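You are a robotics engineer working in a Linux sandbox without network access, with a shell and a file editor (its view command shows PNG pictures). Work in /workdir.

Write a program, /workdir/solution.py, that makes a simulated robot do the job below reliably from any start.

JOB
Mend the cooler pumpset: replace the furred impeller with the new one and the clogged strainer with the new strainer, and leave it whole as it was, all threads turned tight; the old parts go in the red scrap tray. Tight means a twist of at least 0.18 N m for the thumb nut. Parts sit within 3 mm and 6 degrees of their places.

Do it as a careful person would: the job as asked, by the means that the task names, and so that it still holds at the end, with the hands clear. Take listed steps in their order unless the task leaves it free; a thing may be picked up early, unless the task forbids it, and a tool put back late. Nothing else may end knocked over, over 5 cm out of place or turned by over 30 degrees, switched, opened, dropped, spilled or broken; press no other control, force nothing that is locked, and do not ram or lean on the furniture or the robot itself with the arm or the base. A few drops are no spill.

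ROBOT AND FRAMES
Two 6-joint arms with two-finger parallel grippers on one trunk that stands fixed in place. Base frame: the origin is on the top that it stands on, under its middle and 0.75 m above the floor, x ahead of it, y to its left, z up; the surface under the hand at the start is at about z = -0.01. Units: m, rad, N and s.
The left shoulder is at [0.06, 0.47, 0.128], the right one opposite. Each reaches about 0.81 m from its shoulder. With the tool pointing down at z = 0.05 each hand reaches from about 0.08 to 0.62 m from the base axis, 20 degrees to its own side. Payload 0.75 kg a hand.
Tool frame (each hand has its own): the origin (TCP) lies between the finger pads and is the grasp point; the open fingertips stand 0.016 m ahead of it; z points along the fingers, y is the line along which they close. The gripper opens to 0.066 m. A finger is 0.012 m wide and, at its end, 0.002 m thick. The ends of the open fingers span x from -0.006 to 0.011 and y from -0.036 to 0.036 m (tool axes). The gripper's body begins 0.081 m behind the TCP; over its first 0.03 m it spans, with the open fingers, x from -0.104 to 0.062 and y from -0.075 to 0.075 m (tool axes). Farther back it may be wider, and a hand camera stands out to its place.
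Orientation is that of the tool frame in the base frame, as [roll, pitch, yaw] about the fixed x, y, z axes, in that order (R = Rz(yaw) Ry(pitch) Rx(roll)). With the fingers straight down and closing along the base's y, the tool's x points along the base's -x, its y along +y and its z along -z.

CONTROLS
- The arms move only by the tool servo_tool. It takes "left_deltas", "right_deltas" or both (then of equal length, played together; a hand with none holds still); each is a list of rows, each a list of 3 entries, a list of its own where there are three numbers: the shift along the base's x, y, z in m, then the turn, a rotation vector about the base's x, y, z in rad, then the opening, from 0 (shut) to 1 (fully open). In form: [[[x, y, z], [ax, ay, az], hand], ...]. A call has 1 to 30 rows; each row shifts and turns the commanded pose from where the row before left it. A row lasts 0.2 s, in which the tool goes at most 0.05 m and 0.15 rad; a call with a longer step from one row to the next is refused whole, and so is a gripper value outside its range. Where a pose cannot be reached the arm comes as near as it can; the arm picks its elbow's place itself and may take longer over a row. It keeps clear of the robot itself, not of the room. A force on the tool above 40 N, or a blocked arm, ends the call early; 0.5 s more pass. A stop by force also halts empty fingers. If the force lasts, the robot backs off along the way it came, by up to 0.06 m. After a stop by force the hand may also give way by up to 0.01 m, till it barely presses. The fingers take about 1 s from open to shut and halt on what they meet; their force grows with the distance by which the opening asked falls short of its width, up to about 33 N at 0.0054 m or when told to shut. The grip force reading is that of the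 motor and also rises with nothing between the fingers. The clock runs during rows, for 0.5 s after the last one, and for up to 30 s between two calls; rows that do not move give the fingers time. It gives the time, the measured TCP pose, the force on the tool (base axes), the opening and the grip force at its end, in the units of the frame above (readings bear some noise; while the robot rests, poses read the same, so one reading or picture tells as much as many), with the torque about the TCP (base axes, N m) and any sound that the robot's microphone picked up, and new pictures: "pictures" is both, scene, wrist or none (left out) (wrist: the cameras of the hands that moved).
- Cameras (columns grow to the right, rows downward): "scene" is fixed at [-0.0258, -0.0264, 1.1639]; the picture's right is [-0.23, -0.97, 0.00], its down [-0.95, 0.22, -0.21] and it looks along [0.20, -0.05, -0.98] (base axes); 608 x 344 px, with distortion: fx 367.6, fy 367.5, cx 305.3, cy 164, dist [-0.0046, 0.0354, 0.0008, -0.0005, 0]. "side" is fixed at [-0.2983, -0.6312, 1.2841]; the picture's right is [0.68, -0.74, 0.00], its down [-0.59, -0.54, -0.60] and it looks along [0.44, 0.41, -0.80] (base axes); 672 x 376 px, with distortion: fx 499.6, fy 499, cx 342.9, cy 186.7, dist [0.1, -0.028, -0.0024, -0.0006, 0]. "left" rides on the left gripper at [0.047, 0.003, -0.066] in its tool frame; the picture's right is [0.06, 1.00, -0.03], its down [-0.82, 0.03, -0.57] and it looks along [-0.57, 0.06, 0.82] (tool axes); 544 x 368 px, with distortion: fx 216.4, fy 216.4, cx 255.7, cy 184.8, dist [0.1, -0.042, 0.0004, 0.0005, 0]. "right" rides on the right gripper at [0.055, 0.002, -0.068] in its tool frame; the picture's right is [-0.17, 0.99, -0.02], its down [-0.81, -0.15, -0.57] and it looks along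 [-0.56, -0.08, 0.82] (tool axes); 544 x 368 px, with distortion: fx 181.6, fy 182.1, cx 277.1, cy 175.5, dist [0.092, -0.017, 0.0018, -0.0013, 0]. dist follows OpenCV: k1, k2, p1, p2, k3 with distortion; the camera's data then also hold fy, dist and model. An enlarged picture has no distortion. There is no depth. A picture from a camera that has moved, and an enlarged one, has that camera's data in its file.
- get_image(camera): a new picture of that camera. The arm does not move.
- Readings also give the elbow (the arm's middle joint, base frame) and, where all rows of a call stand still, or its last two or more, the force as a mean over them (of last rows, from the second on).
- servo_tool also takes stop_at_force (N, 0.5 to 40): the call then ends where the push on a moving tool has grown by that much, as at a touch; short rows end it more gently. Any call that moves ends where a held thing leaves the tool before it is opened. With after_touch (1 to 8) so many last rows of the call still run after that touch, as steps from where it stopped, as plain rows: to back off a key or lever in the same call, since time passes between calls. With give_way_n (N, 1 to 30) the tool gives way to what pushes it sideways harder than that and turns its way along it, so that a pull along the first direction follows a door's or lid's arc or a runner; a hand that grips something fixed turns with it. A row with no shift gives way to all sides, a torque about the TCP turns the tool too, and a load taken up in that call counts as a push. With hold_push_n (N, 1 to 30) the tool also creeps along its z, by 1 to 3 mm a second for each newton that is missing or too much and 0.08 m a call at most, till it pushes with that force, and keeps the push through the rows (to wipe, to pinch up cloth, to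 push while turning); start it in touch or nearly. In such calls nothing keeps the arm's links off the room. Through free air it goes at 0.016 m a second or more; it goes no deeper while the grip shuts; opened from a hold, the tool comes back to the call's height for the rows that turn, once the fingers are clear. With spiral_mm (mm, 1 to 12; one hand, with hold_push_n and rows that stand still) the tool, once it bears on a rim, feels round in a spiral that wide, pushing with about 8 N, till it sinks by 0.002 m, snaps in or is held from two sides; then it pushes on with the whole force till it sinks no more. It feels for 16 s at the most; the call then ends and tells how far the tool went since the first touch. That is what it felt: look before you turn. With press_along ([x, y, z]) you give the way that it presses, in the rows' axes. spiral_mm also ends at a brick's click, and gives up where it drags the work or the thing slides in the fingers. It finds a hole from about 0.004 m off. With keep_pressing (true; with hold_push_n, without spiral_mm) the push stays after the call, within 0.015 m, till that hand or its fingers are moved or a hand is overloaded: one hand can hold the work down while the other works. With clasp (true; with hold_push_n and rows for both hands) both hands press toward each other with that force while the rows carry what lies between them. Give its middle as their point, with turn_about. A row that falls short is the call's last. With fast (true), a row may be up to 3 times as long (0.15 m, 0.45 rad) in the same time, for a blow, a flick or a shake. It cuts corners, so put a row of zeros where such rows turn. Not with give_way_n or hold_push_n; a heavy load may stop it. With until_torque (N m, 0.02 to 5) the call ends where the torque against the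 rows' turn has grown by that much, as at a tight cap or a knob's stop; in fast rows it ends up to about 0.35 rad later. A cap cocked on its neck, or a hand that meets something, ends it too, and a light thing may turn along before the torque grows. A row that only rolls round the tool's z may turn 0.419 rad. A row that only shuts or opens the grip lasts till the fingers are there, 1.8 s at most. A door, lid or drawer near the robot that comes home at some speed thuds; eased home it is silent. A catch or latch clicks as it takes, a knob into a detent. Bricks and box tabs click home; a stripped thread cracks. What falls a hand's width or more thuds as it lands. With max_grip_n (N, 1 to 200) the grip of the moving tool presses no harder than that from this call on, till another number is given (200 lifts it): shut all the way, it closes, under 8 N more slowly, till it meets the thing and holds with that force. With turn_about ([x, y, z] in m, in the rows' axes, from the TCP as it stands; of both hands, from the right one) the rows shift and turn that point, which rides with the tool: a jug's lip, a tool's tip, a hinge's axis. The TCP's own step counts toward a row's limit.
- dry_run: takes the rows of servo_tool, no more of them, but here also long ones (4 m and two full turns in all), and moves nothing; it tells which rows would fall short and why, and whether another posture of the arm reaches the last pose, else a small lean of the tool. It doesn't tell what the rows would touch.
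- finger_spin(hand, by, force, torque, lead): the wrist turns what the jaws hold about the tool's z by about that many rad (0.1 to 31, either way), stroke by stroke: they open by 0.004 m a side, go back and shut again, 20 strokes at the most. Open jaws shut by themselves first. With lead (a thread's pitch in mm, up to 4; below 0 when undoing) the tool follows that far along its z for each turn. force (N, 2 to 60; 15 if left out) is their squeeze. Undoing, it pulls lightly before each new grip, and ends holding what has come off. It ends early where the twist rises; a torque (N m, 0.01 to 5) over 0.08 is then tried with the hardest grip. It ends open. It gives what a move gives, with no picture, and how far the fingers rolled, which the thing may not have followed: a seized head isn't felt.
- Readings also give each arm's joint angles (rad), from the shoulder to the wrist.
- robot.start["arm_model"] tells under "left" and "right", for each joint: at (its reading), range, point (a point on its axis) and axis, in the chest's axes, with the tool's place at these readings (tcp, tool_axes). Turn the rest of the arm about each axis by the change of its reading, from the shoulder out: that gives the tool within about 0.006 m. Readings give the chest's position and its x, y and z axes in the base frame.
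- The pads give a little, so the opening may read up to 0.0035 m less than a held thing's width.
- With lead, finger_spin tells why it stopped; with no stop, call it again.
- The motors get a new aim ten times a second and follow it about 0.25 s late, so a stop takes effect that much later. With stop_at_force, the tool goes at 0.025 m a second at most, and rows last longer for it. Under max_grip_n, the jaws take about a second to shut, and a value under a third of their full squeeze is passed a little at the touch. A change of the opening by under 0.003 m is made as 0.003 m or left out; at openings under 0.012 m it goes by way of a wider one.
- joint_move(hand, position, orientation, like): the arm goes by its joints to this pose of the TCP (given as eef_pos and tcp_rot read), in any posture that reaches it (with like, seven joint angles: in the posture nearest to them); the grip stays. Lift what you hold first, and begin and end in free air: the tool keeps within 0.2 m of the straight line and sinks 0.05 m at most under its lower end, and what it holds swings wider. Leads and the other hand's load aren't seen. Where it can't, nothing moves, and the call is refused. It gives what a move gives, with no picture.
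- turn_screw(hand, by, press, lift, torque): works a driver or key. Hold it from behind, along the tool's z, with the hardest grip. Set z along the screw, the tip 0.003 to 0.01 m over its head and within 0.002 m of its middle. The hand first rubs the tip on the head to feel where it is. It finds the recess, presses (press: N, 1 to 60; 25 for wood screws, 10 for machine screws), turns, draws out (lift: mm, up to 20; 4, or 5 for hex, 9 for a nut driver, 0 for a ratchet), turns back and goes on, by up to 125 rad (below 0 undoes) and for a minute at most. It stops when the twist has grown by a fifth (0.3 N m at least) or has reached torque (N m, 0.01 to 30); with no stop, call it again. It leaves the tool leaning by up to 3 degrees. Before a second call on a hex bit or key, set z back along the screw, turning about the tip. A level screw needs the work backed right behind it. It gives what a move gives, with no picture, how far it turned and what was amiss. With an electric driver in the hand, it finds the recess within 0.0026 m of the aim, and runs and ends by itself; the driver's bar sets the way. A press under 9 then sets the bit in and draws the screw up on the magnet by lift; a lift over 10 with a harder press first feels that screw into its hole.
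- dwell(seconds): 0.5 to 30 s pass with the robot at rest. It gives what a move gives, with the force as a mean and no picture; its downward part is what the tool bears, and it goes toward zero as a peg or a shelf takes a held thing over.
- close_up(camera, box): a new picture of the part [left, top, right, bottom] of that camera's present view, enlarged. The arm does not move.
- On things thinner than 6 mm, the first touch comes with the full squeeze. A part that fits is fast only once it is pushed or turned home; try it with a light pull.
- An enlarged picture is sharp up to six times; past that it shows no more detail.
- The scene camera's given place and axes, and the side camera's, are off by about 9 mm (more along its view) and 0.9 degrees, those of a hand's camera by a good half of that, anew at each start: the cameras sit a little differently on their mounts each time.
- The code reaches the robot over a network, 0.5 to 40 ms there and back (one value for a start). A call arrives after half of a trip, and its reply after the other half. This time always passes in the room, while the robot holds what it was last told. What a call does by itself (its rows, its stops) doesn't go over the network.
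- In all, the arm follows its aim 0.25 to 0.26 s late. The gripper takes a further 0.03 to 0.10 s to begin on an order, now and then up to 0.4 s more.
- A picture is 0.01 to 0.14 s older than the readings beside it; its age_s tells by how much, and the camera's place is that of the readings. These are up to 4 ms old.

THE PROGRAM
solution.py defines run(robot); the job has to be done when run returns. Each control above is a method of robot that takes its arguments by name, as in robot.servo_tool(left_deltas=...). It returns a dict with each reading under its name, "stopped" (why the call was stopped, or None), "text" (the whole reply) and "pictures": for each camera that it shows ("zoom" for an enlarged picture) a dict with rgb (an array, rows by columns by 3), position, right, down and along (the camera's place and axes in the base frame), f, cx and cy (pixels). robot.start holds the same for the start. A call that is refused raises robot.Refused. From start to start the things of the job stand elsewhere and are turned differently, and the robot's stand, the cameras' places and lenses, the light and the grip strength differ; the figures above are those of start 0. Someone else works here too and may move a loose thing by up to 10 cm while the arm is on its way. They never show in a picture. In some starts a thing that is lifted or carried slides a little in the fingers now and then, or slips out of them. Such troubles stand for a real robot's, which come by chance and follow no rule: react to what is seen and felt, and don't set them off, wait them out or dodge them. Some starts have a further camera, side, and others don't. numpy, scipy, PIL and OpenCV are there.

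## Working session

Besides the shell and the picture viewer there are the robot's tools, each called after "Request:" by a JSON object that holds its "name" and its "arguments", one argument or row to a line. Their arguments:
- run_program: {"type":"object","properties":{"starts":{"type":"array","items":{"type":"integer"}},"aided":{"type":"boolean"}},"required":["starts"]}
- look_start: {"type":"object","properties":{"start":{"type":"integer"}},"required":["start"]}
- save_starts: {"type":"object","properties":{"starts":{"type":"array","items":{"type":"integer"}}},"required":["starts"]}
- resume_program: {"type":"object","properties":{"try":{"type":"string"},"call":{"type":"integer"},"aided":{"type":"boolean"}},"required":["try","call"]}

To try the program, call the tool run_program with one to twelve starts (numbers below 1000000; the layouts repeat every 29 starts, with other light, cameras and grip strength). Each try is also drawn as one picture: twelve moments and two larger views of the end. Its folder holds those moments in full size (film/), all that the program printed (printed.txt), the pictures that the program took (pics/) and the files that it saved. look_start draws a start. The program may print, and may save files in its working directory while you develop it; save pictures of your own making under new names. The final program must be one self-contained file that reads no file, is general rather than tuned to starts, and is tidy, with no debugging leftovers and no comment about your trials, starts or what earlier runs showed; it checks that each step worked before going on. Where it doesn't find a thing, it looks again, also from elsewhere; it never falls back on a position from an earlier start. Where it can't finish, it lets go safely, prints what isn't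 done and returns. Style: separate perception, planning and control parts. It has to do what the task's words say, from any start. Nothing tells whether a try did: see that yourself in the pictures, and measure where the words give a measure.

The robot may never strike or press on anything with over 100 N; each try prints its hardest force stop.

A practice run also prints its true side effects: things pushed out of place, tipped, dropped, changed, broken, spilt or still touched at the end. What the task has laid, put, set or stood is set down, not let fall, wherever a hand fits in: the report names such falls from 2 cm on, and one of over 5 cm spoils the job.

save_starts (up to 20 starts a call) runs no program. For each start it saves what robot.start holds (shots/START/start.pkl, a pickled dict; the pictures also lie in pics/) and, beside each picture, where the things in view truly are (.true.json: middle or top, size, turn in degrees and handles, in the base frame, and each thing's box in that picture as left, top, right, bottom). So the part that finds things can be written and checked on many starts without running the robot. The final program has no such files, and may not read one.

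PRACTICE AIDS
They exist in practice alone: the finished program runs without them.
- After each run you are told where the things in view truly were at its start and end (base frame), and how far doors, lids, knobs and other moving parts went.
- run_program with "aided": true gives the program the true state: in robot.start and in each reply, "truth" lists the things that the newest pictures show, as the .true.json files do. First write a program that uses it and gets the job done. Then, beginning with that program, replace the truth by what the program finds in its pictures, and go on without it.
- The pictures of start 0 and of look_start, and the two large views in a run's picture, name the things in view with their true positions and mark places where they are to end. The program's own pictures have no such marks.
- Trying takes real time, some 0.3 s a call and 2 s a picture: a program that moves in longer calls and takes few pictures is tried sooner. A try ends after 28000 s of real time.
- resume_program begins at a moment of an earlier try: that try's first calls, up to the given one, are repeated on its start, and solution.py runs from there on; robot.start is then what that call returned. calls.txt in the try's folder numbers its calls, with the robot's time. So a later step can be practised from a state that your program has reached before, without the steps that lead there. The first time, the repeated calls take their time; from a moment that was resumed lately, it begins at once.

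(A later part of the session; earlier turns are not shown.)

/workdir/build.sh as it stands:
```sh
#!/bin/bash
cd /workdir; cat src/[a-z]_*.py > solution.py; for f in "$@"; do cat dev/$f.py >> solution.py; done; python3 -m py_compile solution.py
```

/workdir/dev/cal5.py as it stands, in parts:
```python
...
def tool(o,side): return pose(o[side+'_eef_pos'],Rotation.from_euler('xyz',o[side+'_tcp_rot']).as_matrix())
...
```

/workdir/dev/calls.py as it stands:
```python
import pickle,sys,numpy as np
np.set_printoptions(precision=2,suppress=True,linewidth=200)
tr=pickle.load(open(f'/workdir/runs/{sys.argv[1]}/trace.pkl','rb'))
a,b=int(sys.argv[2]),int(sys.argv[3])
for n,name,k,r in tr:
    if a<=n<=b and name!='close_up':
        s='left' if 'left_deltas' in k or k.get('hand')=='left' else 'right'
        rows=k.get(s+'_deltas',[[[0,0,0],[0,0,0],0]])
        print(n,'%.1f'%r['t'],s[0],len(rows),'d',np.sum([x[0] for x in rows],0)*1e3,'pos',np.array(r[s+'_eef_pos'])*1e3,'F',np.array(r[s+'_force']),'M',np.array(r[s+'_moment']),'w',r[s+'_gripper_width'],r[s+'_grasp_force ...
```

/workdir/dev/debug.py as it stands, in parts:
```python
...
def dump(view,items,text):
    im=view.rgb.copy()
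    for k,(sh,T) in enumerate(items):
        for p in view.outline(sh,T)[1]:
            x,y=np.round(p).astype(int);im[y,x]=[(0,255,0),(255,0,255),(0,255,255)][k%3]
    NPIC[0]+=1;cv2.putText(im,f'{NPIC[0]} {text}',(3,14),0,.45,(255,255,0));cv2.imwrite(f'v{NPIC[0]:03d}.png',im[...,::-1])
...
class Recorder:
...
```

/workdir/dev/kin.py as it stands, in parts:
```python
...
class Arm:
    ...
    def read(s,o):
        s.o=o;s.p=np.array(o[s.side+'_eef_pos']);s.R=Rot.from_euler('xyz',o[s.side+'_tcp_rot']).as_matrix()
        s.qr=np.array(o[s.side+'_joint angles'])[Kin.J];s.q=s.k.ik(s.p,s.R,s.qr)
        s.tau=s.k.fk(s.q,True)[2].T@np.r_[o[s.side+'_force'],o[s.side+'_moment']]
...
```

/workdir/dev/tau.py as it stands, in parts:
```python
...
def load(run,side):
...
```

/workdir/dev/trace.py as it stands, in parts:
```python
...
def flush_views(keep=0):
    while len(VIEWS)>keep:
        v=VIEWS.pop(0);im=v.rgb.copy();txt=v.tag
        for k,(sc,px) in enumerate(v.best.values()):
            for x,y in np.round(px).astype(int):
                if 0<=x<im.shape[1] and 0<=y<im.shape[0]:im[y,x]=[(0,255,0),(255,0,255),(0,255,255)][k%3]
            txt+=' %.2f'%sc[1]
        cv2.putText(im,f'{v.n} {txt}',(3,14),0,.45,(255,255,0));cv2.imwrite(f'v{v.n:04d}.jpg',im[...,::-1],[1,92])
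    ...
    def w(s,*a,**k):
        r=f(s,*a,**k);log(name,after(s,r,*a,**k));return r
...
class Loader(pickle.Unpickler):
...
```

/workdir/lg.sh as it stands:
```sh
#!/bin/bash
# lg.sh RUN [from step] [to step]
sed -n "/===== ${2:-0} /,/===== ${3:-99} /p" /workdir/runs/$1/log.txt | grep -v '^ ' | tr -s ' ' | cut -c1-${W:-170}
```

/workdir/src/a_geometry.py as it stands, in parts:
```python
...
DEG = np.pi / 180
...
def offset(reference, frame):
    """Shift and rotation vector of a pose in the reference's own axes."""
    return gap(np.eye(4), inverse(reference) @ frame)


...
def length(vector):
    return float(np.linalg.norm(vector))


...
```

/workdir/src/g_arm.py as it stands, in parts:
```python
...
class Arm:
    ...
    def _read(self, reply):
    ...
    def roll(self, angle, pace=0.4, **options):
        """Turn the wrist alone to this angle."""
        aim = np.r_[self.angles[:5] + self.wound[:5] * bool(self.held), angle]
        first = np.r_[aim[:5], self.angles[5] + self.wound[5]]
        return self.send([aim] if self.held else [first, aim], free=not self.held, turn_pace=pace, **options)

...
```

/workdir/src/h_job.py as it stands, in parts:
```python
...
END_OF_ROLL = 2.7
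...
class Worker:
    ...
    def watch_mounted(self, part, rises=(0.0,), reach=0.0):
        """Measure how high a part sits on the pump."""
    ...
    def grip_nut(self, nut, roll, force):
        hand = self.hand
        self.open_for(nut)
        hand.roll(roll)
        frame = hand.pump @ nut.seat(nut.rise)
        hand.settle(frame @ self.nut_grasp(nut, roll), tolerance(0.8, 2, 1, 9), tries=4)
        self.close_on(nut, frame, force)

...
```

```bash
cd /workdir && python3 dev/calls.py 015_start3 669 686 q | cut -c1-200; python3 -c "
import json,glob
print(open(glob.glob('shots/3/pics/*right*.true.json')[0] if glob.glob('shots/3/pics/*right*.true.json') else glob.glob('shots/3/*right*.true.json')[0]).read()[:900])"
cat > dev/exp5.py <<'E'

def mid(robot,run,k,call):
    REC[0]=robot=Recorder(robot)
    job,_=Loader(open(f'/workdir/runs/{run}/ck{k}.pkl','rb')).load();robot.calls=call
    for h in job.hands:
        h._read(robot.start);h.wound=np.clip(h.effort*h.GIVE,-h.slack,h.slack);h.command=h.angles+h.sag+h.wound
    return robot,job
def nut_yaw(robot,h):
    robot.get_image(camera=h.side)
    t=min((t for t in robot.truth if 'nut' in t['name']),key=lambda t:length(np.array(t['middle'])-h.tool[:3,3]))
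    return [v for k,v in t.items() if 'turn' in k][0],t['middle'][2]
def run(robot):
    robot,job=mid(robot,'015_start3',10,670)
    h=job.hands[1];w=job.workers[h];nut=job.bench.parts['right nut'];nut.rise=0;h.opening=0;h.held=nut
    try:
        w.watch_mounted(nut,(0,),0.012)
        w.grip_nut(nut,-END_OF_ROLL,200);p0=h.tool.copy();last=None;still=0
        for i in range(70):
            h.roll(h.angles[5]+h.wound[5]+(0.12 if h.effort[5]<.13 and not still else .04),rest=4)
            y,z=nut_yaw(robot,h);still+=y==last;last=y
            print('%.0f nut %s %s tw %.2f lag %.0f w %.1f'%(h.angles[5]/DEG,y,z,h.effort[5],h.wound[5]*1e3,h.width*1e3),np.round(offset(h.tool,p0)[:3]*1e3,1))
            if still>10 or h.angles[5]>2.8: break
    except Exception: print(traceback.format_exc()[-400:])
    finally: flush_views();pickle.dump(robot.trace,open('trace.pkl','wb'))
E
./build.sh debug trace exp5
```

```text
669 852.3 r 14 d [0. 0. 0.] pos [227.9 -75.  174.5] F [-1.5 -2.8 -1.2] M [-0.28 -0.06  0.08] w 0.0242 10.0 q [1.145, 0.236, 1.442, 0.051, 1.449, 2.187]
671 853.7 r 3 d [0. 0. 0.] pos [227.6 -75.3 174.5] F [-1.4 -3.4 -3.5] M [ 0.29 -0.19  0.03] w 0.0341 0.1 q [1.145, 0.236, 1.442, 0.052, 1.45, 2.196]
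672 857.3 r 15 d [ 0.4   0.01 -0.9 ] pos [227.2 -74.6 174.2] F [3.  7.4 3.4] M [ 0.04 -0.12 -0.05] w 0.0341 0.0 q [1.147, 0.236, 1.443, 0.051, 1.447, -2.698]
673 858.2 r 2 d [ 1.14 -1.28 -1.  ] pos [227.7 -74.9 173.5] F [4.  9.5 5.4] M [-0.3   0.22 -0.02] w 0.0341 0.0 q [1.148, 0.236, 1.445, 0.045, 1.445, -2.698]
674 859.2 r 2 d [-0.13  1.01  2.01] pos [227.6 -75.  173.5] F [-1.1 -2.4 -3. ] M [ 0.38 -0.08 -0.03] w 0.0341 0.0 q [1.148, 0.236, 1.445, 0.045, 1.445, -2.698]
675 861.1 r 3 d [0. 0. 0.] pos [227.5 -75.  173.5] F [-0.7 -1.1  0.3] M [0.45 0.02 0.  ] w 0.024 9.3 q [1.148, 0.236, 1.445, 0.045, 1.447, -2.7]
676 865.5 r 14 d [0. 0. 0.] pos [216.6 -66.4 174.9] F [-1.   0.2  0.3] M [ 0.36 -0.17  0.  ] w 0.0163 7.4 q [1.164, 0.239, 1.436, 0.08, 1.438, 1.768]
678 866.8 r 3 d [0. 0. 0.] pos [216.4 -66.4 174.9] F [0.6 4.9 5. ] M [ 0.32 -0.28 -0.09] w 0.0161 32.1 q [1.164, 0.239, 1.436, 0.08, 1.44, 1.761]
679 867.9 r 3 d [0. 0. 0.] pos [216.4 -66.4 174.9] F [-2.3 -1.8 -2. ] M [-0.29  0.15  0.35] w 0.0161 31.7 q [1.164, 0.239, 1.436, 0.08, 1.44, 1.765]
680 869.1 r 3 d [ 0.  0. -0.] pos [216.5 -65.5 175.1] F [-0.6  2.9  0.1] M [-0.4   0.08  0.19] w 0.0152 28.9 q [1.166, 0.239, 1.436, 0.08, 1.435, 1.808]
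681 870.2 r 3 d [ 0. -0.  0.] pos [216.5 -64.9 175. ] F [1.4 7.4 2.3] M [-0.37  0.07  0.17] w 0.0143 26.5 q [1.166, 0.239, 1.436, 0.08, 1.431, 1.843]
682 871.4 r 3 d [ 0.  0. -0.] pos [216.5 -64.5 175. ] F [ 3.7 11.3  4. ] M [-0.4   0.    0.19] w 0.0141 25.2 q [1.166, 0.239, 1.436, 0.08, 1.429, 1.866]
683 872.5 r 3 d [0. 0. 0.] pos [216.8 -63.9 175.2] F [-1.   1.8 -2.2] M [-0.29  0.32  0.27] w 0.0134 23.3 q [1.168, 0.239, 1.436, 0.079, 1.428, 1.897]
684 874.1 r 3 d [ 0.  0. -0.] pos [216.8 -63.5 175.3] F [ 0.1  3.9 -9.5] M [-0.43  0.1   0.34] w 0.013 33.1 q [1.168, 0.239, 1.435, 0.079, 1.428, 1.922]
685 875.3 r 3 d [0. 0. 0.] pos [216.9 -63.3 175.4] F [-0.1  4.8 -8. ] M [-0.41  0.12  0.32] w 0.0123 33.4 q [1.168, 0.241, 1.433, 0.08, 1.426, 1.951]
686 876.4 r 3 d [ 0.  0. -0.] pos [213.3 -62.2 176.2] F [-2.7 -6.1 -3.1] M [-0.08 -0.05 -0.03] w 0.0 25.1 q [1.171, 0.241, 1.431, 0.089, 1.431, 1.988]
{"time_s": 0.0, "things": [{"name": "new impeller", "centre": [0.085, -0.213, 0.006], "size": [0.046, 0.043, 0.03], "yaw": 70.0, "tilt": 0, "foot_top_z": [-0.009, 0.021]}, {"name": "pump cover", "centre": [0.227, -0.025, 0.128], "size": [0.12, 0.06, 0.017], "yaw": -85.0, "tilt": 0, "foot_top_z": [0.119, 0.136], "box": [426, -4, 490, 17]}, {"name": "new strainer", "centre": [0.287, -0.231, 0.008], "size": [0.12, 0.06, 0.034], "yaw": -51.0, "tilt": 0, "foot_top_z": [-0.009, 0.025], "box": [249, 25, 309, 93]}, {"name": "thumb nut", "centre": [0.222, 0.025, 0.15], "size": [0.025, 0.025, 0.046], "yaw": -85.0, "tilt": 0, "foot_top_z": [0.127, 0.173]}, {"name": "thumb nut", "centre": [0.231, -0.075, 0.15], "size": [0.025, 0.025, 0.046], "yaw": -85.0, "tilt": 0, "foot_top_z": [0.127, 0.173], "box": [450, -5, 475, 0]}, {"name": "clogged strainer", "centre": [0.227, -0.025, 0.14], "size": [0.12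, 0
```

```bash
cd /workdir && sed -i "s/t\['middle'\]/t['centre']/g; s/return \[v for k,v in t.items() if 'turn' in k\]\[0\]/return t['yaw']/" dev/exp5.py && ./build.sh debug trace exp5
```

```text
(no output)
```

Request:
{"name": "resume_program", "arguments": {
  "try": "015_start3",
  "call": 670,
  "aided": true
}}

```text
start 3: the program ran to its end; ended at 935 s after 100 calls; force stops 3, the hardest at 40 N; side effects: wp nut1 is still touched; picture: runs/016_start3/film.png
truly, at the start (base frame, m): new impeller middle [0.085, -0.213, 0.006], turned 70.0 degrees; pump cover middle [0.227, -0.025, 0.128], turned -85.0 degrees; new strainer middle [0.287, -0.231, 0.008], turned -51.0 degrees; thumb nut middle [0.222, 0.025, 0.15], turned -85.0 degrees; thumb nut middle [0.231, -0.075, 0.15], turned -85.0 degrees; clogged strainer middle [0.227, -0.025, 0.14], turned -85.0 degrees; red scrap tray top [0.268, 0.305, -0.005], turned -43.0 degrees; cooler pumpset leaflet middle [0.556, -0.135, 0.118], turned -80.0 degrees; red scrap tray middle [0.268, 0.305, 0.007], turned -43.0 degrees; peg block middle [0.269, -0.414, 0.004], turned -62.0 degrees
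truly, at the end (base frame, m): new impeller middle [0.227, -0.025, 0.117], turned -145.0 degrees; pump cover middle [0.226, -0.025, 0.128], turned -84.0 degrees; new strainer middle [0.226, -0.025, 0.14], turned -84.0 degrees; thumb nut middle [0.164, 0.152, 0.014], turned -69.0 degrees; thumb nut middle [0.231, -0.075, 0.15], turned -50.0 degrees; furred impeller middle [0.258, 0.356, 0.01], turned -81.0 degrees; clogged strainer middle [0.274, 0.286, 0.012], turned 177.0 degrees; red scrap tray top [0.269, 0.305, -0.005], turned -43.0 degrees; cooler pumpset leaflet middle [0.556, -0.135, 0.118], turned -80.0 degrees; red scrap tray middle [0.269, 0.305, 0.007], turned -43.0 degrees; peg block middle [0.269, -0.414, 0.004], turned -62.0 degrees
 68.0 0.15 tw 0.07 lag 7 w 23.3 [ 0.1  0.  -0.1]
-120 nut 61.0 0.15 tw 0.04 lag 8 w 23.3 [ 0.1  0.1 -0.1]
-113 nut 54.0 0.15 tw 0.03 lag 7 w 23.3 [ 0.1  0.1 -0.1]
-107 nut 47.0 0.15 tw 0.07 lag 6 w 23.3 [ 0.1  0.1 -0.1]
-100 nut 40.0 0.15 tw 0.06 lag 7 w 23.3 [ 0.1  0.1 -0.1]
-93 nut 33.0 0.15 tw 0.07 lag 5 w 23.3 [ 0.2  0.1 -0.1]
-86 nut 26.0 0.15 tw 0.08 lag 5 w 23.3 [ 0.2  0.1 -0.2]
-79 nut 20.0 0.15 tw 0.07 lag 7 w 23.3 [ 0.2  0.1 -0.2]
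-72 nut 13.0 0.15 tw 0.02 lag 6 w 23.3 [ 0.2  0.1 -0.2]
-65 nut 6.0 0.15 tw 0.08 lag 5 w 23.3 [ 0.2  0.2 -0.2]
-58 nut -1.0 0.15 tw 0.05 lag 5 w 23.3 [ 0.2  0.2 -0.2]
-52 nut -8.0 0.15 tw 0.10 lag 8 w 23.3 [ 0.3  0.1 -0.2]
-45 nut -15.0 0.15 tw 0.04 lag 5 w 23.3 [ 0.3  0.1 -0.2]
-38 nut -21.0 0.15 tw 0.22 lag 16 w 23.3 [ 0.3  0.2 -0.2]
-36 nut -24.0 0.15 tw 0.22 lag 16 w 23.3 [ 0.3  0.2 -0.2]
-34 nut -26.0 0.15 tw 0.20 lag 19 w 23.3 [ 0.3  0.2 -0.2]
-32 nut -28.0 0.15 tw 0.26 lag 26 w 23.3 [ 0.3  0.1 -0.2]
-30 nut -30.0 0.15 tw 0.31 lag 22 w 23.3 [ 0.3  0.1 -0.2]
-27 nut -32.0 0.15 tw 0.31 lag 24 w 23.3 [ 0.3  0.1 -0.2]
-25 nut -34.0 0.15 tw 0.31 lag 28 w 23.3 [ 0.3  0.1 -0.2]
-23 nut -36.0 0.15 tw 0.39 lag 30 w 23.3 [ 0.3  0.1 -0.2]
-21 nut -38.0 0.15 tw 0.37 lag 27 w 23.3 [ 0.3  0.1 -0.2]
-19 nut -39.0 0.15 tw 0.48 lag 35 w 23.3 [ 0.2  0.1 -0.2]
-16 nut -40.0 0.15 tw 0.40 lag 31 w 23.3 [ 0.1  0.1 -0.2]
-14 nut -42.0 0.15 tw 0.44 lag 30 w 23.3 [ 0.1  0.1 -0.2]
-12 nut -43.0 0.15 tw 0.40 lag 30 w 23.3 [ 0.1  0.2 -0.2]
-9 nut -43.0 0.15 tw 0.39 lag 28 w 23.3 [-0.2  0.2 -0.2]
-7 nut -44.0 0.15 tw 0.37 lag 27 w 23.3 [-0.2  0.2 -0.2]
-5 nut -44.0 0.15 tw 0.38 lag 27 w 23.5 [-0.2  0.1 -0.2]
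-2 nut -45.0 0.15 tw 0.35 lag 27 w 23.5 [-0.4  0.1 -0.2]
0 nut -45.0 0.15 tw 0.29 lag 23 w 23.3 [-0.4  0.1 -0.2]
3 nut -45.0 0.15 tw 0.28 lag 19 w 23.3 [-0.4  0.  -0.2]
5 nut -45.0 0.15 tw 0.26 lag 24 w 23.3 [-1.   0.  -0.4]
7 nut -46.0 0.15 tw 0.37 lag 21 w 23.3 [-1.2  0.  -0.4]
9 nut -46.0 0.15 tw 0.36 lag 25 w 23.3 [-1.2 -0.  -0.4]
11 nut -47.0 0.15 tw 0.41 lag 29 w 23.3 [-1.2  0.  -0.4]
13 nut -47.0 0.15 tw 0.44 lag 36 w 23.3 [-1.4  0.1 -0.4]
16 nut -48.0 0.15 tw 0.38 lag 32 w 23.3 [-1.6  0.  -0.4]
18 nut -48.0 0.15 tw 0.36 lag 27 w 23.3 [-1.3  0.1 -0.4]
21 nut -49.0 0.15 tw 0.31 lag 27 w 23.3 [-1.3  0.1 -0.3]
23 nut -49.0 0.15 tw 0.35 lag 27 w 23.5 [-1.3 -0.  -0.3]
25 nut -49.0 0.15 tw 0.26 lag 27 w 23.3 [-1.3  0.1 -0.3]
27 nut -50.0 0.15 tw 0.29 lag 27 w 23.3 [-1.2  0.1 -0.3]
30 nut -50.0 0.15 tw 0.27 lag 21 w 23.3 [-1.1  0.1  0.1]
```

```bash
cd /workdir && W=160 ./lg.sh 015_start33 5 7; python3 dev/calls.py 015_start33 316 326 q | cut -c1-200;  python3 dev/calls.py 015_start33 378 378 q
```

```text
[301 447] ===== 5 scrap the furred impeller
[305 455] plan furred impeller left cost 2.7 slant 24 to tray [0.38 0.17] yaw -42
[309 466] watch_mounted 0.78 0.89 rise 0.99 [-0.08 -0.08 0. -0.22 0.11 0.05] tool [ 6.63 5.25 69.51] [ -5.25 -23.51] w 0.0318
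[311 468] watch_mounted 0.77 0.90 rise 0.45 [-0.08 -0.15 0. -0.14 0.11 0.1 ] tool [ 3.12 5.98 58.39] [ -5.79 -22.66] w 0.0318
[314 471] close_on 16.1 of 18.0 hold [-9.72 -0.59 34.37] [23.34 0.06]
[316 473] feed left 23.7 F [ -9.8 18.8 -15.7] err [ 0. -0.2 23.66 -0.92 0.06 0.33]
[325 482] !! servo_tool ['stopped in row 2 (left hand): the force on the tool passed its limit at 40 N (the readings are from after the stop); the commanded pos
[325 482] heave left 20.2 F [ 6.3 -8.7 9.3] wound [ 0. 22.2 0. 0. 0. 0. ]
[328 484] feed left 19.1 F [-10.8 18.2 -25.4] err [ 0.2 -0.8 19.06 -0.9 -0.17 0.18]
[338 494] !! servo_tool ['stopped in row 2 (left hand): the force on the tool passed its limit at 40 N (the readings are from after the stop); the commanded pos
[338 494] heave left 16.3 F [ 7.8 -13.8 10.4] wound [ 0. 22.3 0. 0. 0. 0. ]
[340 496] feed left 16.3 F [ -9.1 14.3 -20. ] err [ 0. 0. 16.26 0. 0. 0. ]
[349 505] !! servo_tool ['stopped in row 2 (left hand): the force on the tool passed its limit at 40 N (the readings are from after the stop); the commanded pos
[349 505] heave left 9.9 F [ 8.2 -13.4 10.4] wound [ 0. 22.28 0. 0. 0. 0. ]
[350 506] !! TROUBLE the furred impeller does not come off ['run', 'attempt', 'move', 'take_off', 'draw_off']
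[359 520] plan furred impeller left cost 2.7 slant 24 to tray [0.38 0.17] yaw -42
[363 531] watch_mounted 0.76 0.78 rise 10.96 [-0.15 -0.18 -0. -1.63 2.3 7.55] tool [ 1.35 2.96 58.5 ] [ -4.99 -23.16] w 0.0315
[364 531] watch_mounted 0.77 0.76 rise 11.90 [-0.12 -0.39 -0. -1.68 2.02 7.51] tool [ 1.66 2.97 57.48] [ -5.01 -23.14] w 0.0315
[371 539] close_on 16.1 of 18.0 hold [-7.76 -0.38 31.38] [23.72 -0.39]
[373 541] feed left 8.7 F [ -9.6 17.4 -15.1] err [ 0.3 -0.5 8.7 -0.46 -0.04 0.08]
[375 543] heave left -1.6 F [ 4.3 -10.5 -1.2] wound [ 0.09 -28.99 13.93 -1.67 -10.75 -1.76]
[377 544] watch_held 0.76 hold [-6.9 0.33 31.79] [23.02 -0.78] rel [ 0.5 -1.23 42.41] tilt [1.84 2.87] yaw 11.0
[378 550] !! servo_tool ['left hand out of reach, approached as far as the arm can: row 21 (row 21: joint 5 at its end (1 is at the shoulder); short by 0.019 m 
[378 550] !! TROUBLE the left arm was stopped on its way ['attempt', 'move', 'set_down', 'travel', 'glide']
[382 559] watch_held 0.73 hold [-7.03 0.39 32.13] [23.11 -0.8 ] 
[391 568] feed left 16.7 F [-0.6 6.5 10.7] err [ -0. 0.25 -16.67 0.56 -0.1 -0.68]
[395 572] watch_standing 0.83 [ 1.35 0.35 -0.53 0.7 0.95 1.59] map [161.2 85.34 -5.64]
[402 583] spot_part furred impeller True 0.82 [165.94 85.2 -8.81]
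[402 583] plan furred impeller left cost 0.0 slant 0 to tray [0.38 0.17] yaw 3
[406 597] watch_standing 0.86 [ 4.78 1.06 5.24 -0.03 -1.21 -1.54] map [167.61 83.66 -3.81]
[408 598] !! TROUBLE the furred impeller is not where it was ['run', 'attempt', 'move', 'pick_up', 'watch_standing']
[424 616] spot_part furred impeller True 0.82 [139.14 152.23 -10.39]
[424 616] plan furred impeller left cost 0.0 slant 0 to tray [0.38 0.17] yaw 3
[428 631] watch_standing 0.81 [ 5.66 0.89 7.11 -0.12 -1.1 -1.85] map [141.75 150.77 -3.43]
[430 633] watch_standing 0.76 [-2.22 -0.55 -0.03 -0.11 0.13 -0.27] map [140.64 151.26 -3.22]
[433 636] close_on 16.1 of 18.0 hold [ 3.42 0. 33.08] [-0.09 -0.19]
[435 638] watch_held 0.71 hold [ 2.85 0.1 32.84] [-0.28 -0.29] 
[445 658] watch_held 0.74 hold [ 2.96 0.15 32.57] [-0.13 -0.38] 
[452 665] feed left 19.7 F [ 6.5 -6.2 14.7] err [ -0.53 0.05 -19.71 0.13 -0.16 -0.02]
[456 669] watch_standing 0.79 [ 0.98 1.66 -0.01 0.78 -0.71 1.2 ] map [387.5 168.8 1.61]
[460 675] spot_part furred impeller True 0.84 [388.4 169.49 -5.53]
[460 675] ===== 6 fit the new impeller
[463 675] spot_part new impeller True 0.78 [179.1 -90.64 -3.44]
[463 675] plan new impeller right cost 7.9 slant -36 to pump [ 0.29 -0.07] yaw 19
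[466 683] watch_standing 0.66 [ 1.87 -1.69 -0.42 -0.11 -0.66 0.06] map [181.08 -92.16 -3.86]
[468 685] watch_standing 0.69 [ 0.26 0.59 -0.19 0.03 -0.22 -0.05] map [181.32 -91.62 -4.05]
[472 689] close_on 15.7 of 18.0 hold [17.7 -1.58 28.58] [-33.74 0.45]
[474 691] watch_held 0.57 hold [18.22 -0.22 28.06] [-33.62 0.33] 
[476 694] watch_held 0.51 0.57 hold [18.52 -0.14 28.15] [-34.18 -0.16] rel [-1.54 0.31 48.79] tilt [ 1.14 -0.67] yaw 0.8
[478 696] watch_held 0.51 0.60 hold [18.65 -0.06 27.86] [-34.26 -0.24] rel [ 1.03 -0.59 28.05] tilt [ 0.3 -0.06] yaw -0.6
[481 698] watch_held 0.50 0.59 hold [18.59 -0.15 27.86] [-34.07 0.04] rel [-0.28 -0.08 23.68] tilt [-0.05 0.49] yaw -0.4
[486 702] feed left 2.8 F [-1.2 7.5 15.4] err [-0.15 -1.29 -2.82 -0.56 0.5 -0.15]
[487 702] watch_held 0.48 0.58 hold [19.27 -0.33 26.98] [-35.97 0.61] rel [-0.35 0.95 18.89] tilt [1.67 0.6 ] yaw 1.9
[489 704] watch_held 0.49 0.59 hold [19.43 -0.26 27.09] [-36.41 0.28] rel [-0.43 1.24 28.83] tilt [ 0.71 -0.54] yaw 0.5
[492 706] watch_held 0.48 0.59 hold [19.37 -0.32 27.03] [-36.18 0.5 ] rel [-0.21 -0.42 25.06] tilt [-0.14 0.43] yaw -0.8
[498 712] feed left 0.8 F [-2.2 3.1 10.2] err [ 0.19 -0.36 -0.79 -0.18 0.33 -0.2 ]
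[499 712] watch_held 0.50 0.64 hold [19.22 -0.29 27.19] [-36.15 0.39] rel [-0.03 0.37 16.31] tilt [-0.24 -0.24] yaw 0.5
[503 716] feed left 22.5 F [-2.7 -2.2 13.8] err [ 0.5 0.1 -22.46 0.01 0.48 -0.52]
[504 716] watch_held 0.47 0.65 hold [19.11 -0.36 27.49] [-36.23 0.47] rel [ 0.32 0.4 13.91] tilt [-0.77 -0.12] yaw 1.2
[524 735] heave left 11.8 F [ 0.9 -4.5 35.7] wound [ 6.71 90.51 31.3 47.22 -2.97 18.93]
[526 736] watch_held 0.48 0.70 hold [19.17 -0.58 27.15] [-36.99 0.76] rel [ 0.24 0.2 -0.22] tilt [0.11 0.27] yaw 1.3
[530 740] watch_mounted 0.57 0.75 rise 0.61 [-0.48 0.19 0. 0.24 0.06 2.09] tool [-3.18 1.75 65.94] [35.99 7.53] w 0.0315
[530 740] ===== 7 put the cover back
316 473.1 l 2 d [-0.04  0.08  3.3 ] pos [289.8 -64.4 146.2] F [ -9.8  18.8 -15.7] M [-0.4  -0.25  0.07] w 0.0161 32.3 q [1.091, 0.614, 0.977, 0.227, 1.251, 2.447]
317 474.0 l 2 d [-0.59  0.93  9.08] pos [289.7 -64.3 146.6] F [  0.4  -0.6 -12.6] M [ 0.3   0.14 -0.06] w 0.0157 31.7 q [1.094, 0.616, 0.972, 0.216, 1.258, 2.449]
318 474.9 l 2 d [-0.02  0.12  4.01] pos [290.  -63.8 149.8] F [-10.8  20.1 -25.9] M [-0.34 -0.39  0.1 ] w 0.0157 32.3 q [1.094, 0.618, 0.96, 0.216, 1.272, 2.449]
319 475.9 l 2 d [-0.31 -0.33  4.05] pos [290.1 -63.8 150. ] F [ -0.2  -1.4 -13.7] M [-0.11 -0.46  0.03] w 0.0157 32.5 q [1.093, 0.618, 0.96, 0.222, 1.272, 2.45]
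320 476.8 l 2 d [-0.43 -0.29  4.04] pos [290.2 -63.7 149.9] F [ 12.8 -21.7  -1.3] M [ 0.64  0.05 -0.22] w 0.0157 32.0 q [1.091, 0.614, 0.965, 0.227, 1.267, 2.45]
321 477.8 l 2 d [-0.57 -0.37  4.04] pos [290.2 -63.8 149.9] F [ 13.  -19.5  -3.5] M [ 0.55  0.31 -0.16] w 0.0157 32.2 q [1.091, 0.614, 0.965, 0.225, 1.265, 2.457]
322 478.7 l 2 d [-0.58 -0.25  4.04] pos [290.1 -64.  150. ] F [  5.5 -10.2 -11.1] M [ 0.36 -0.1   0.01] w 0.0157 32.1 q [1.091, 0.614, 0.965, 0.227, 1.265, 2.454]
323 479.6 l 2 d [-0.49 -0.03  4.03] pos [290.2 -64.2 150. ] F [ 16.7 -29.7  -3.4] M [ 0.74  0.09 -0.12] w 0.0157 31.8 q [1.091, 0.614, 0.965, 0.227, 1.264, 2.445]
324 480.6 l 2 d [-0.6   0.19  4.  ] pos [290.2 -64.3 150. ] F [  7.4 -11.6 -11.7] M [ 0.37 -0.08 -0.09] w 0.0157 32.5 q [1.091, 0.614, 0.965, 0.227, 1.264, 2.445]
325 481.7 l 2 d [-0.61  0.32  3.99] pos [290.6 -64.8 149.7] F [ 6.3 -8.7  9.3] M [ 0.17  0.11 -0.01] w 0.0157 32.3 q [1.091, 0.613, 0.97, 0.225, 1.255, 2.454]
326 482.6 l 2 d [-0.29  0.55 12.89] pos [290.4 -64.9 149.8] F [ -6.3  10.5 -14.3] M [-0.48 -0.15  0.1 ] w 0.0157 31.9 q [1.093, 0.613, 0.969, 0.223, 1.257, 2.456]
378 549.6 l 29 d [ 96.37 229.7  -70.31] pos [368.7 123.6 219.2] F [ 14.3 -16.6   6.6] M [-0.04  0.07  0.05] w 0.0157 32.4 q [0.812, 0.709, 0.553, 0.089, 2.197, 0.522]
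```

```bash
cd /workdir && W=150 ./lg.sh 015_start3 6 7 | tail -14; python3 dev/calls.py 015_start3 430 446 q | cut -c1-200
```

```text
[445 583] heave left 12.4 F [-3. -7.6 -6.4] wound [ 0. 20.61 0. 0. 0. 0. ]
[449 586] feed left 1.1 F [ 0.9 -1.9 -7.4] err [-0.2 -0.1 1.15 0.2 0.03 -0. ]
[451 588] watch_held 0.67 hold [ 1.74 -0.33 35.05] [1.21 0.48] rel [-0.41 0.34 37.57] tilt [ 0.21 -1.58] yaw -1.0
[453 593] watch_held 0.71 0.70 hold [ 2. -0.25 34.66] [1.09 0.21] rel [ 0.21 -1.69 42.92] tilt [-0.1 2.53] yaw 0.1
[455 594] watch_held 0.71 0.69 hold [ 2.06 -0.28 34.39] [1.15 0.93] rel [-0.01 -0.08 29.06] tilt [-0.09 0.62] yaw 0.0
[457 596] watch_held 0.71 0.71 hold [ 2.04 -0.26 34.31] [1.43 1.06] rel [-0.09 -0.19 24.35] tilt [-0.42 0.7 ] yaw 0.0
[461 599] feed left -0.2 F [ 5.5 15.3 9.6] err [-0.23 -0.25 0.23 -0.33 0.12 -0.37]
[462 599] watch_held 0.73 0.64 hold [ 1.79 -0.44 35. ] [1.09 1.02] rel [-0.24 0.36 12.93] tilt [ 0.3 -0.23] yaw 0.3
[466 603] feed left 20.6 F [ 3.8 9.6 16.4] err [ 0.1 0.5 -20.61 -0.65 0.27 -0.37]
[467 603] watch_held 0.71 0.68 hold [ 1.53 -0.58 34.94] [1.63 1.84] rel [ 0.08 0.27 10.72] tilt [-0.69 -0.15] yaw 0.8
[484 619] heave left 7.9 F [ 4.5 9.7 33.5] wound [ 3.39 87.98 19.49 0.08 17.58 11.47]
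[486 621] watch_held 0.71 0.62 hold [ 0.69 -0.88 31.87] [0.81 2.31] rel [ 0.62 -0.27 -0.86] tilt [0.32 0.87] yaw 0.3
[490 625] watch_mounted 0.73 0.72 rise 1.36 [-0.13 -0.03 -0. 0.09 -0.22 -0.23] tool [ 2.99 0.4 58.44] [-1.31 1.42] w 0.0304
[490 625] ===== 7 put the cover back
430 567.9 r 2 d [-0.41  1.7   0.06] pos [221.4 -23.8 135.3] F [-0.3  1.6  4. ] M [-0.37  0.01  0.01] w 0.0304 0.1 q [1.206, 0.415, 1.3, 0.044, 1.415, -1.093]
431 568.8 r 2 d [1.93 1.99 6.01] pos [222.3 -23.7 135.4] F [ -4.5 -10.8  -4.1] M [0.25 0.02 0.02] w 0.0304 0.0 q [1.206, 0.415, 1.3, 0.037, 1.415, -1.082]
432 569.8 r 2 d [-0.89  1.29  3.1 ] pos [222.3 -23.2 137.2] F [ -4.  -13.4  -5.8] M [ 0.16 -0.21 -0.06] w 0.0304 0.1 q [1.206, 0.415, 1.293, 0.038, 1.419, -1.087]
433 570.7 r 2 d [ 1.08 -1.64  1.64] pos [222.3 -23.2 137.6] F [-4.2 -8.1 -5.3] M [ 0.26 -0.23 -0.02] w 0.0304 0.0 q [1.206, 0.415, 1.293, 0.038, 1.421, -1.091]
434 572.2 r 3 d [0. 0. 0.] pos [222.3 -23.  137.6] F [-3.1 -4.   0.9] M [ 0.04 -0.14 -0.03] w 0.0145 32.9 q [1.206, 0.415, 1.293, 0.04, 1.421, -1.091]
435 573.2 r 2 d [ 0.25  0.67 10.76] pos [222.  -23.3 137.9] F [ -5.8 -13.1 -13.5] M [ 0.54 -0.08 -0.02] w 0.0145 32.8 q [1.206, 0.415, 1.292, 0.04, 1.424, -1.091]
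436 574.1 r 2 d [-0.05 -0.11  3.59] pos [222.  -24.  140.7] F [ -6.5 -16.2 -20.9] M [ 0.56 -0.12  0.01] w 0.0145 33.4 q [1.206, 0.415, 1.281, 0.04, 1.438, -1.091]
437 575.1 r 2 d [-0.43 -1.4   4.91] pos [222.1 -23.8 144.1] F [ -2.1  -7.8 -14.7] M [-0.13  0.11 -0.01] w 0.0143 32.9 q [1.206, 0.415, 1.271, 0.04, 1.45, -1.091]
438 576.0 r 2 d [-0.19 -0.44  4.  ] pos [222.1 -23.8 144.2] F [ -1.6  -2.9 -16.4] M [ 0.44 -0.04 -0.02] w 0.0143 33.2 q [1.206, 0.415, 1.271, 0.04, 1.45, -1.091]
439 577.0 r 2 d [-0.2  -0.47  4.  ] pos [222.1 -23.9 144.4] F [ -0.2  -0.7 -15.9] M [-0.01 -0.12  0.01] w 0.0143 33.0 q [1.204, 0.415, 1.271, 0.04, 1.452, -1.093]
440 577.9 r 2 d [-0.22 -0.41  4.  ] pos [222.3 -24.  144.7] F [  0.3   1.7 -17.9] M [ 0.15 -0.05 -0.01] w 0.0143 33.2 q [1.204, 0.415, 1.269, 0.04, 1.452, -1.093]
441 578.8 r 2 d [-0.43 -0.34  4.  ] pos [222.2 -24.  144.9] F [ -0.7  -2.3 -22.8] M [0.53 0.04 0.  ] w 0.0143 32.9 q [1.206, 0.415, 1.269, 0.038, 1.454, -1.093]
442 579.8 r 2 d [-0.34 -0.38  3.99] pos [222.2 -24.  144.9] F [  0.9   3.1 -23. ] M [ 0.52 -0.1  -0.02] w 0.0143 33.2 q [1.206, 0.415, 1.269, 0.038, 1.454, -1.093]
443 580.7 r 2 d [-0.35 -0.41  3.99] pos [222.4 -23.9 146.2] F [  1.6   3.3 -23.9] M [ 0.46 -0.06  0.01] w 0.0143 32.3 q [1.206, 0.415, 1.264, 0.038, 1.457, -1.093]
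444 581.7 r 2 d [-0.57 -0.55  3.97] pos [222.4 -23.8 146.2] F [ 10.5  24.  -13.6] M [-0.21  0.24  0.11] w 0.0143 32.4 q [1.206, 0.415, 1.264, 0.038, 1.459, -1.086]
445 582.8 r 2 d [-0.58 -0.69  3.96] pos [222.3 -23.9 146.1] F [-3.  -7.6 -6.4] M [ 0.47 -0.07  0.02] w 0.0143 33.2 q [1.206, 0.412, 1.272, 0.038, 1.45, -1.086]
446 583.7 r 2 d [-0.17 -0.45  9.78] pos [222.3 -23.9 146.1] F [-0.7 -0.5 -8.6] M [ 0.21 -0.05  0.02] w 0.0143 32.5 q [1.206, 0.412, 1.272, 0.038, 1.45, -1.086]
```

```bash
cd /workdir && ls && wc -l src/*.py dev/*.py && cat build.sh res.sh lg.sh
```

```text
__pycache__
build.sh
dev
lg.sh
mont.py
old
pics
res.sh
runs
shots
solution.py
src
start0
summ.py
    93 src/a_geometry.py
    86 src/b_shape.py
   154 src/c_parts.py
   192 src/d_view.py
   262 src/e_table.py
   243 src/f_plan.py
   241 src/g_arm.py
   500 src/h_job.py
    21 dev/cal1.py
    13 dev/cal2.py
    23 dev/cal3.py
    11 dev/cal4.py
    44 dev/cal5.py
    19 dev/cal6.py
    50 dev/cal7.py
    30 dev/cal8.py
     9 dev/calls.py
    14 dev/cmd.py
    22 dev/cmd2.py
    51 dev/cmd3.py
    24 dev/debug.py
    31 dev/dims.py
    39 dev/dims2.py
    12 dev/ed.py
    33 dev/exp1.py
    69 dev/exp2.py
     9 dev/exp3.py
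    17 dev/exp4.py
    24 dev/exp5.py
    58 dev/kin.py
    79 dev/lab.py
    40 dev/lib.py
    22 dev/plot.py
     8 dev/sc1.py
    16 dev/sc2.py
    19 dev/stiff.py
    30 dev/tau.py
    74 dev/trace.py
  2682 total
#!/bin/bash
cd /workdir; cat src/[a-z]_*.py > solution.py; for f in "$@"; do cat dev/$f.py >> solution.py; done; python3 -m py_compile solution.py
#!/bin/bash
# res.sh RUN STEP : build for resuming
cd /workdir; ./build.sh debug trace; sed -i "s/^RESUME=None/RESUME=('$1',$2)/" solution.py; grep "===== $2 " runs/$1/log.txt
#!/bin/bash
# lg.sh RUN [from step] [to step]
sed -n "/===== ${2:-0} /,/===== ${3:-99} /p" /workdir/runs/$1/log.txt | grep -v '^ ' | tr -s ' ' | cut -c1-${W:-170}
```

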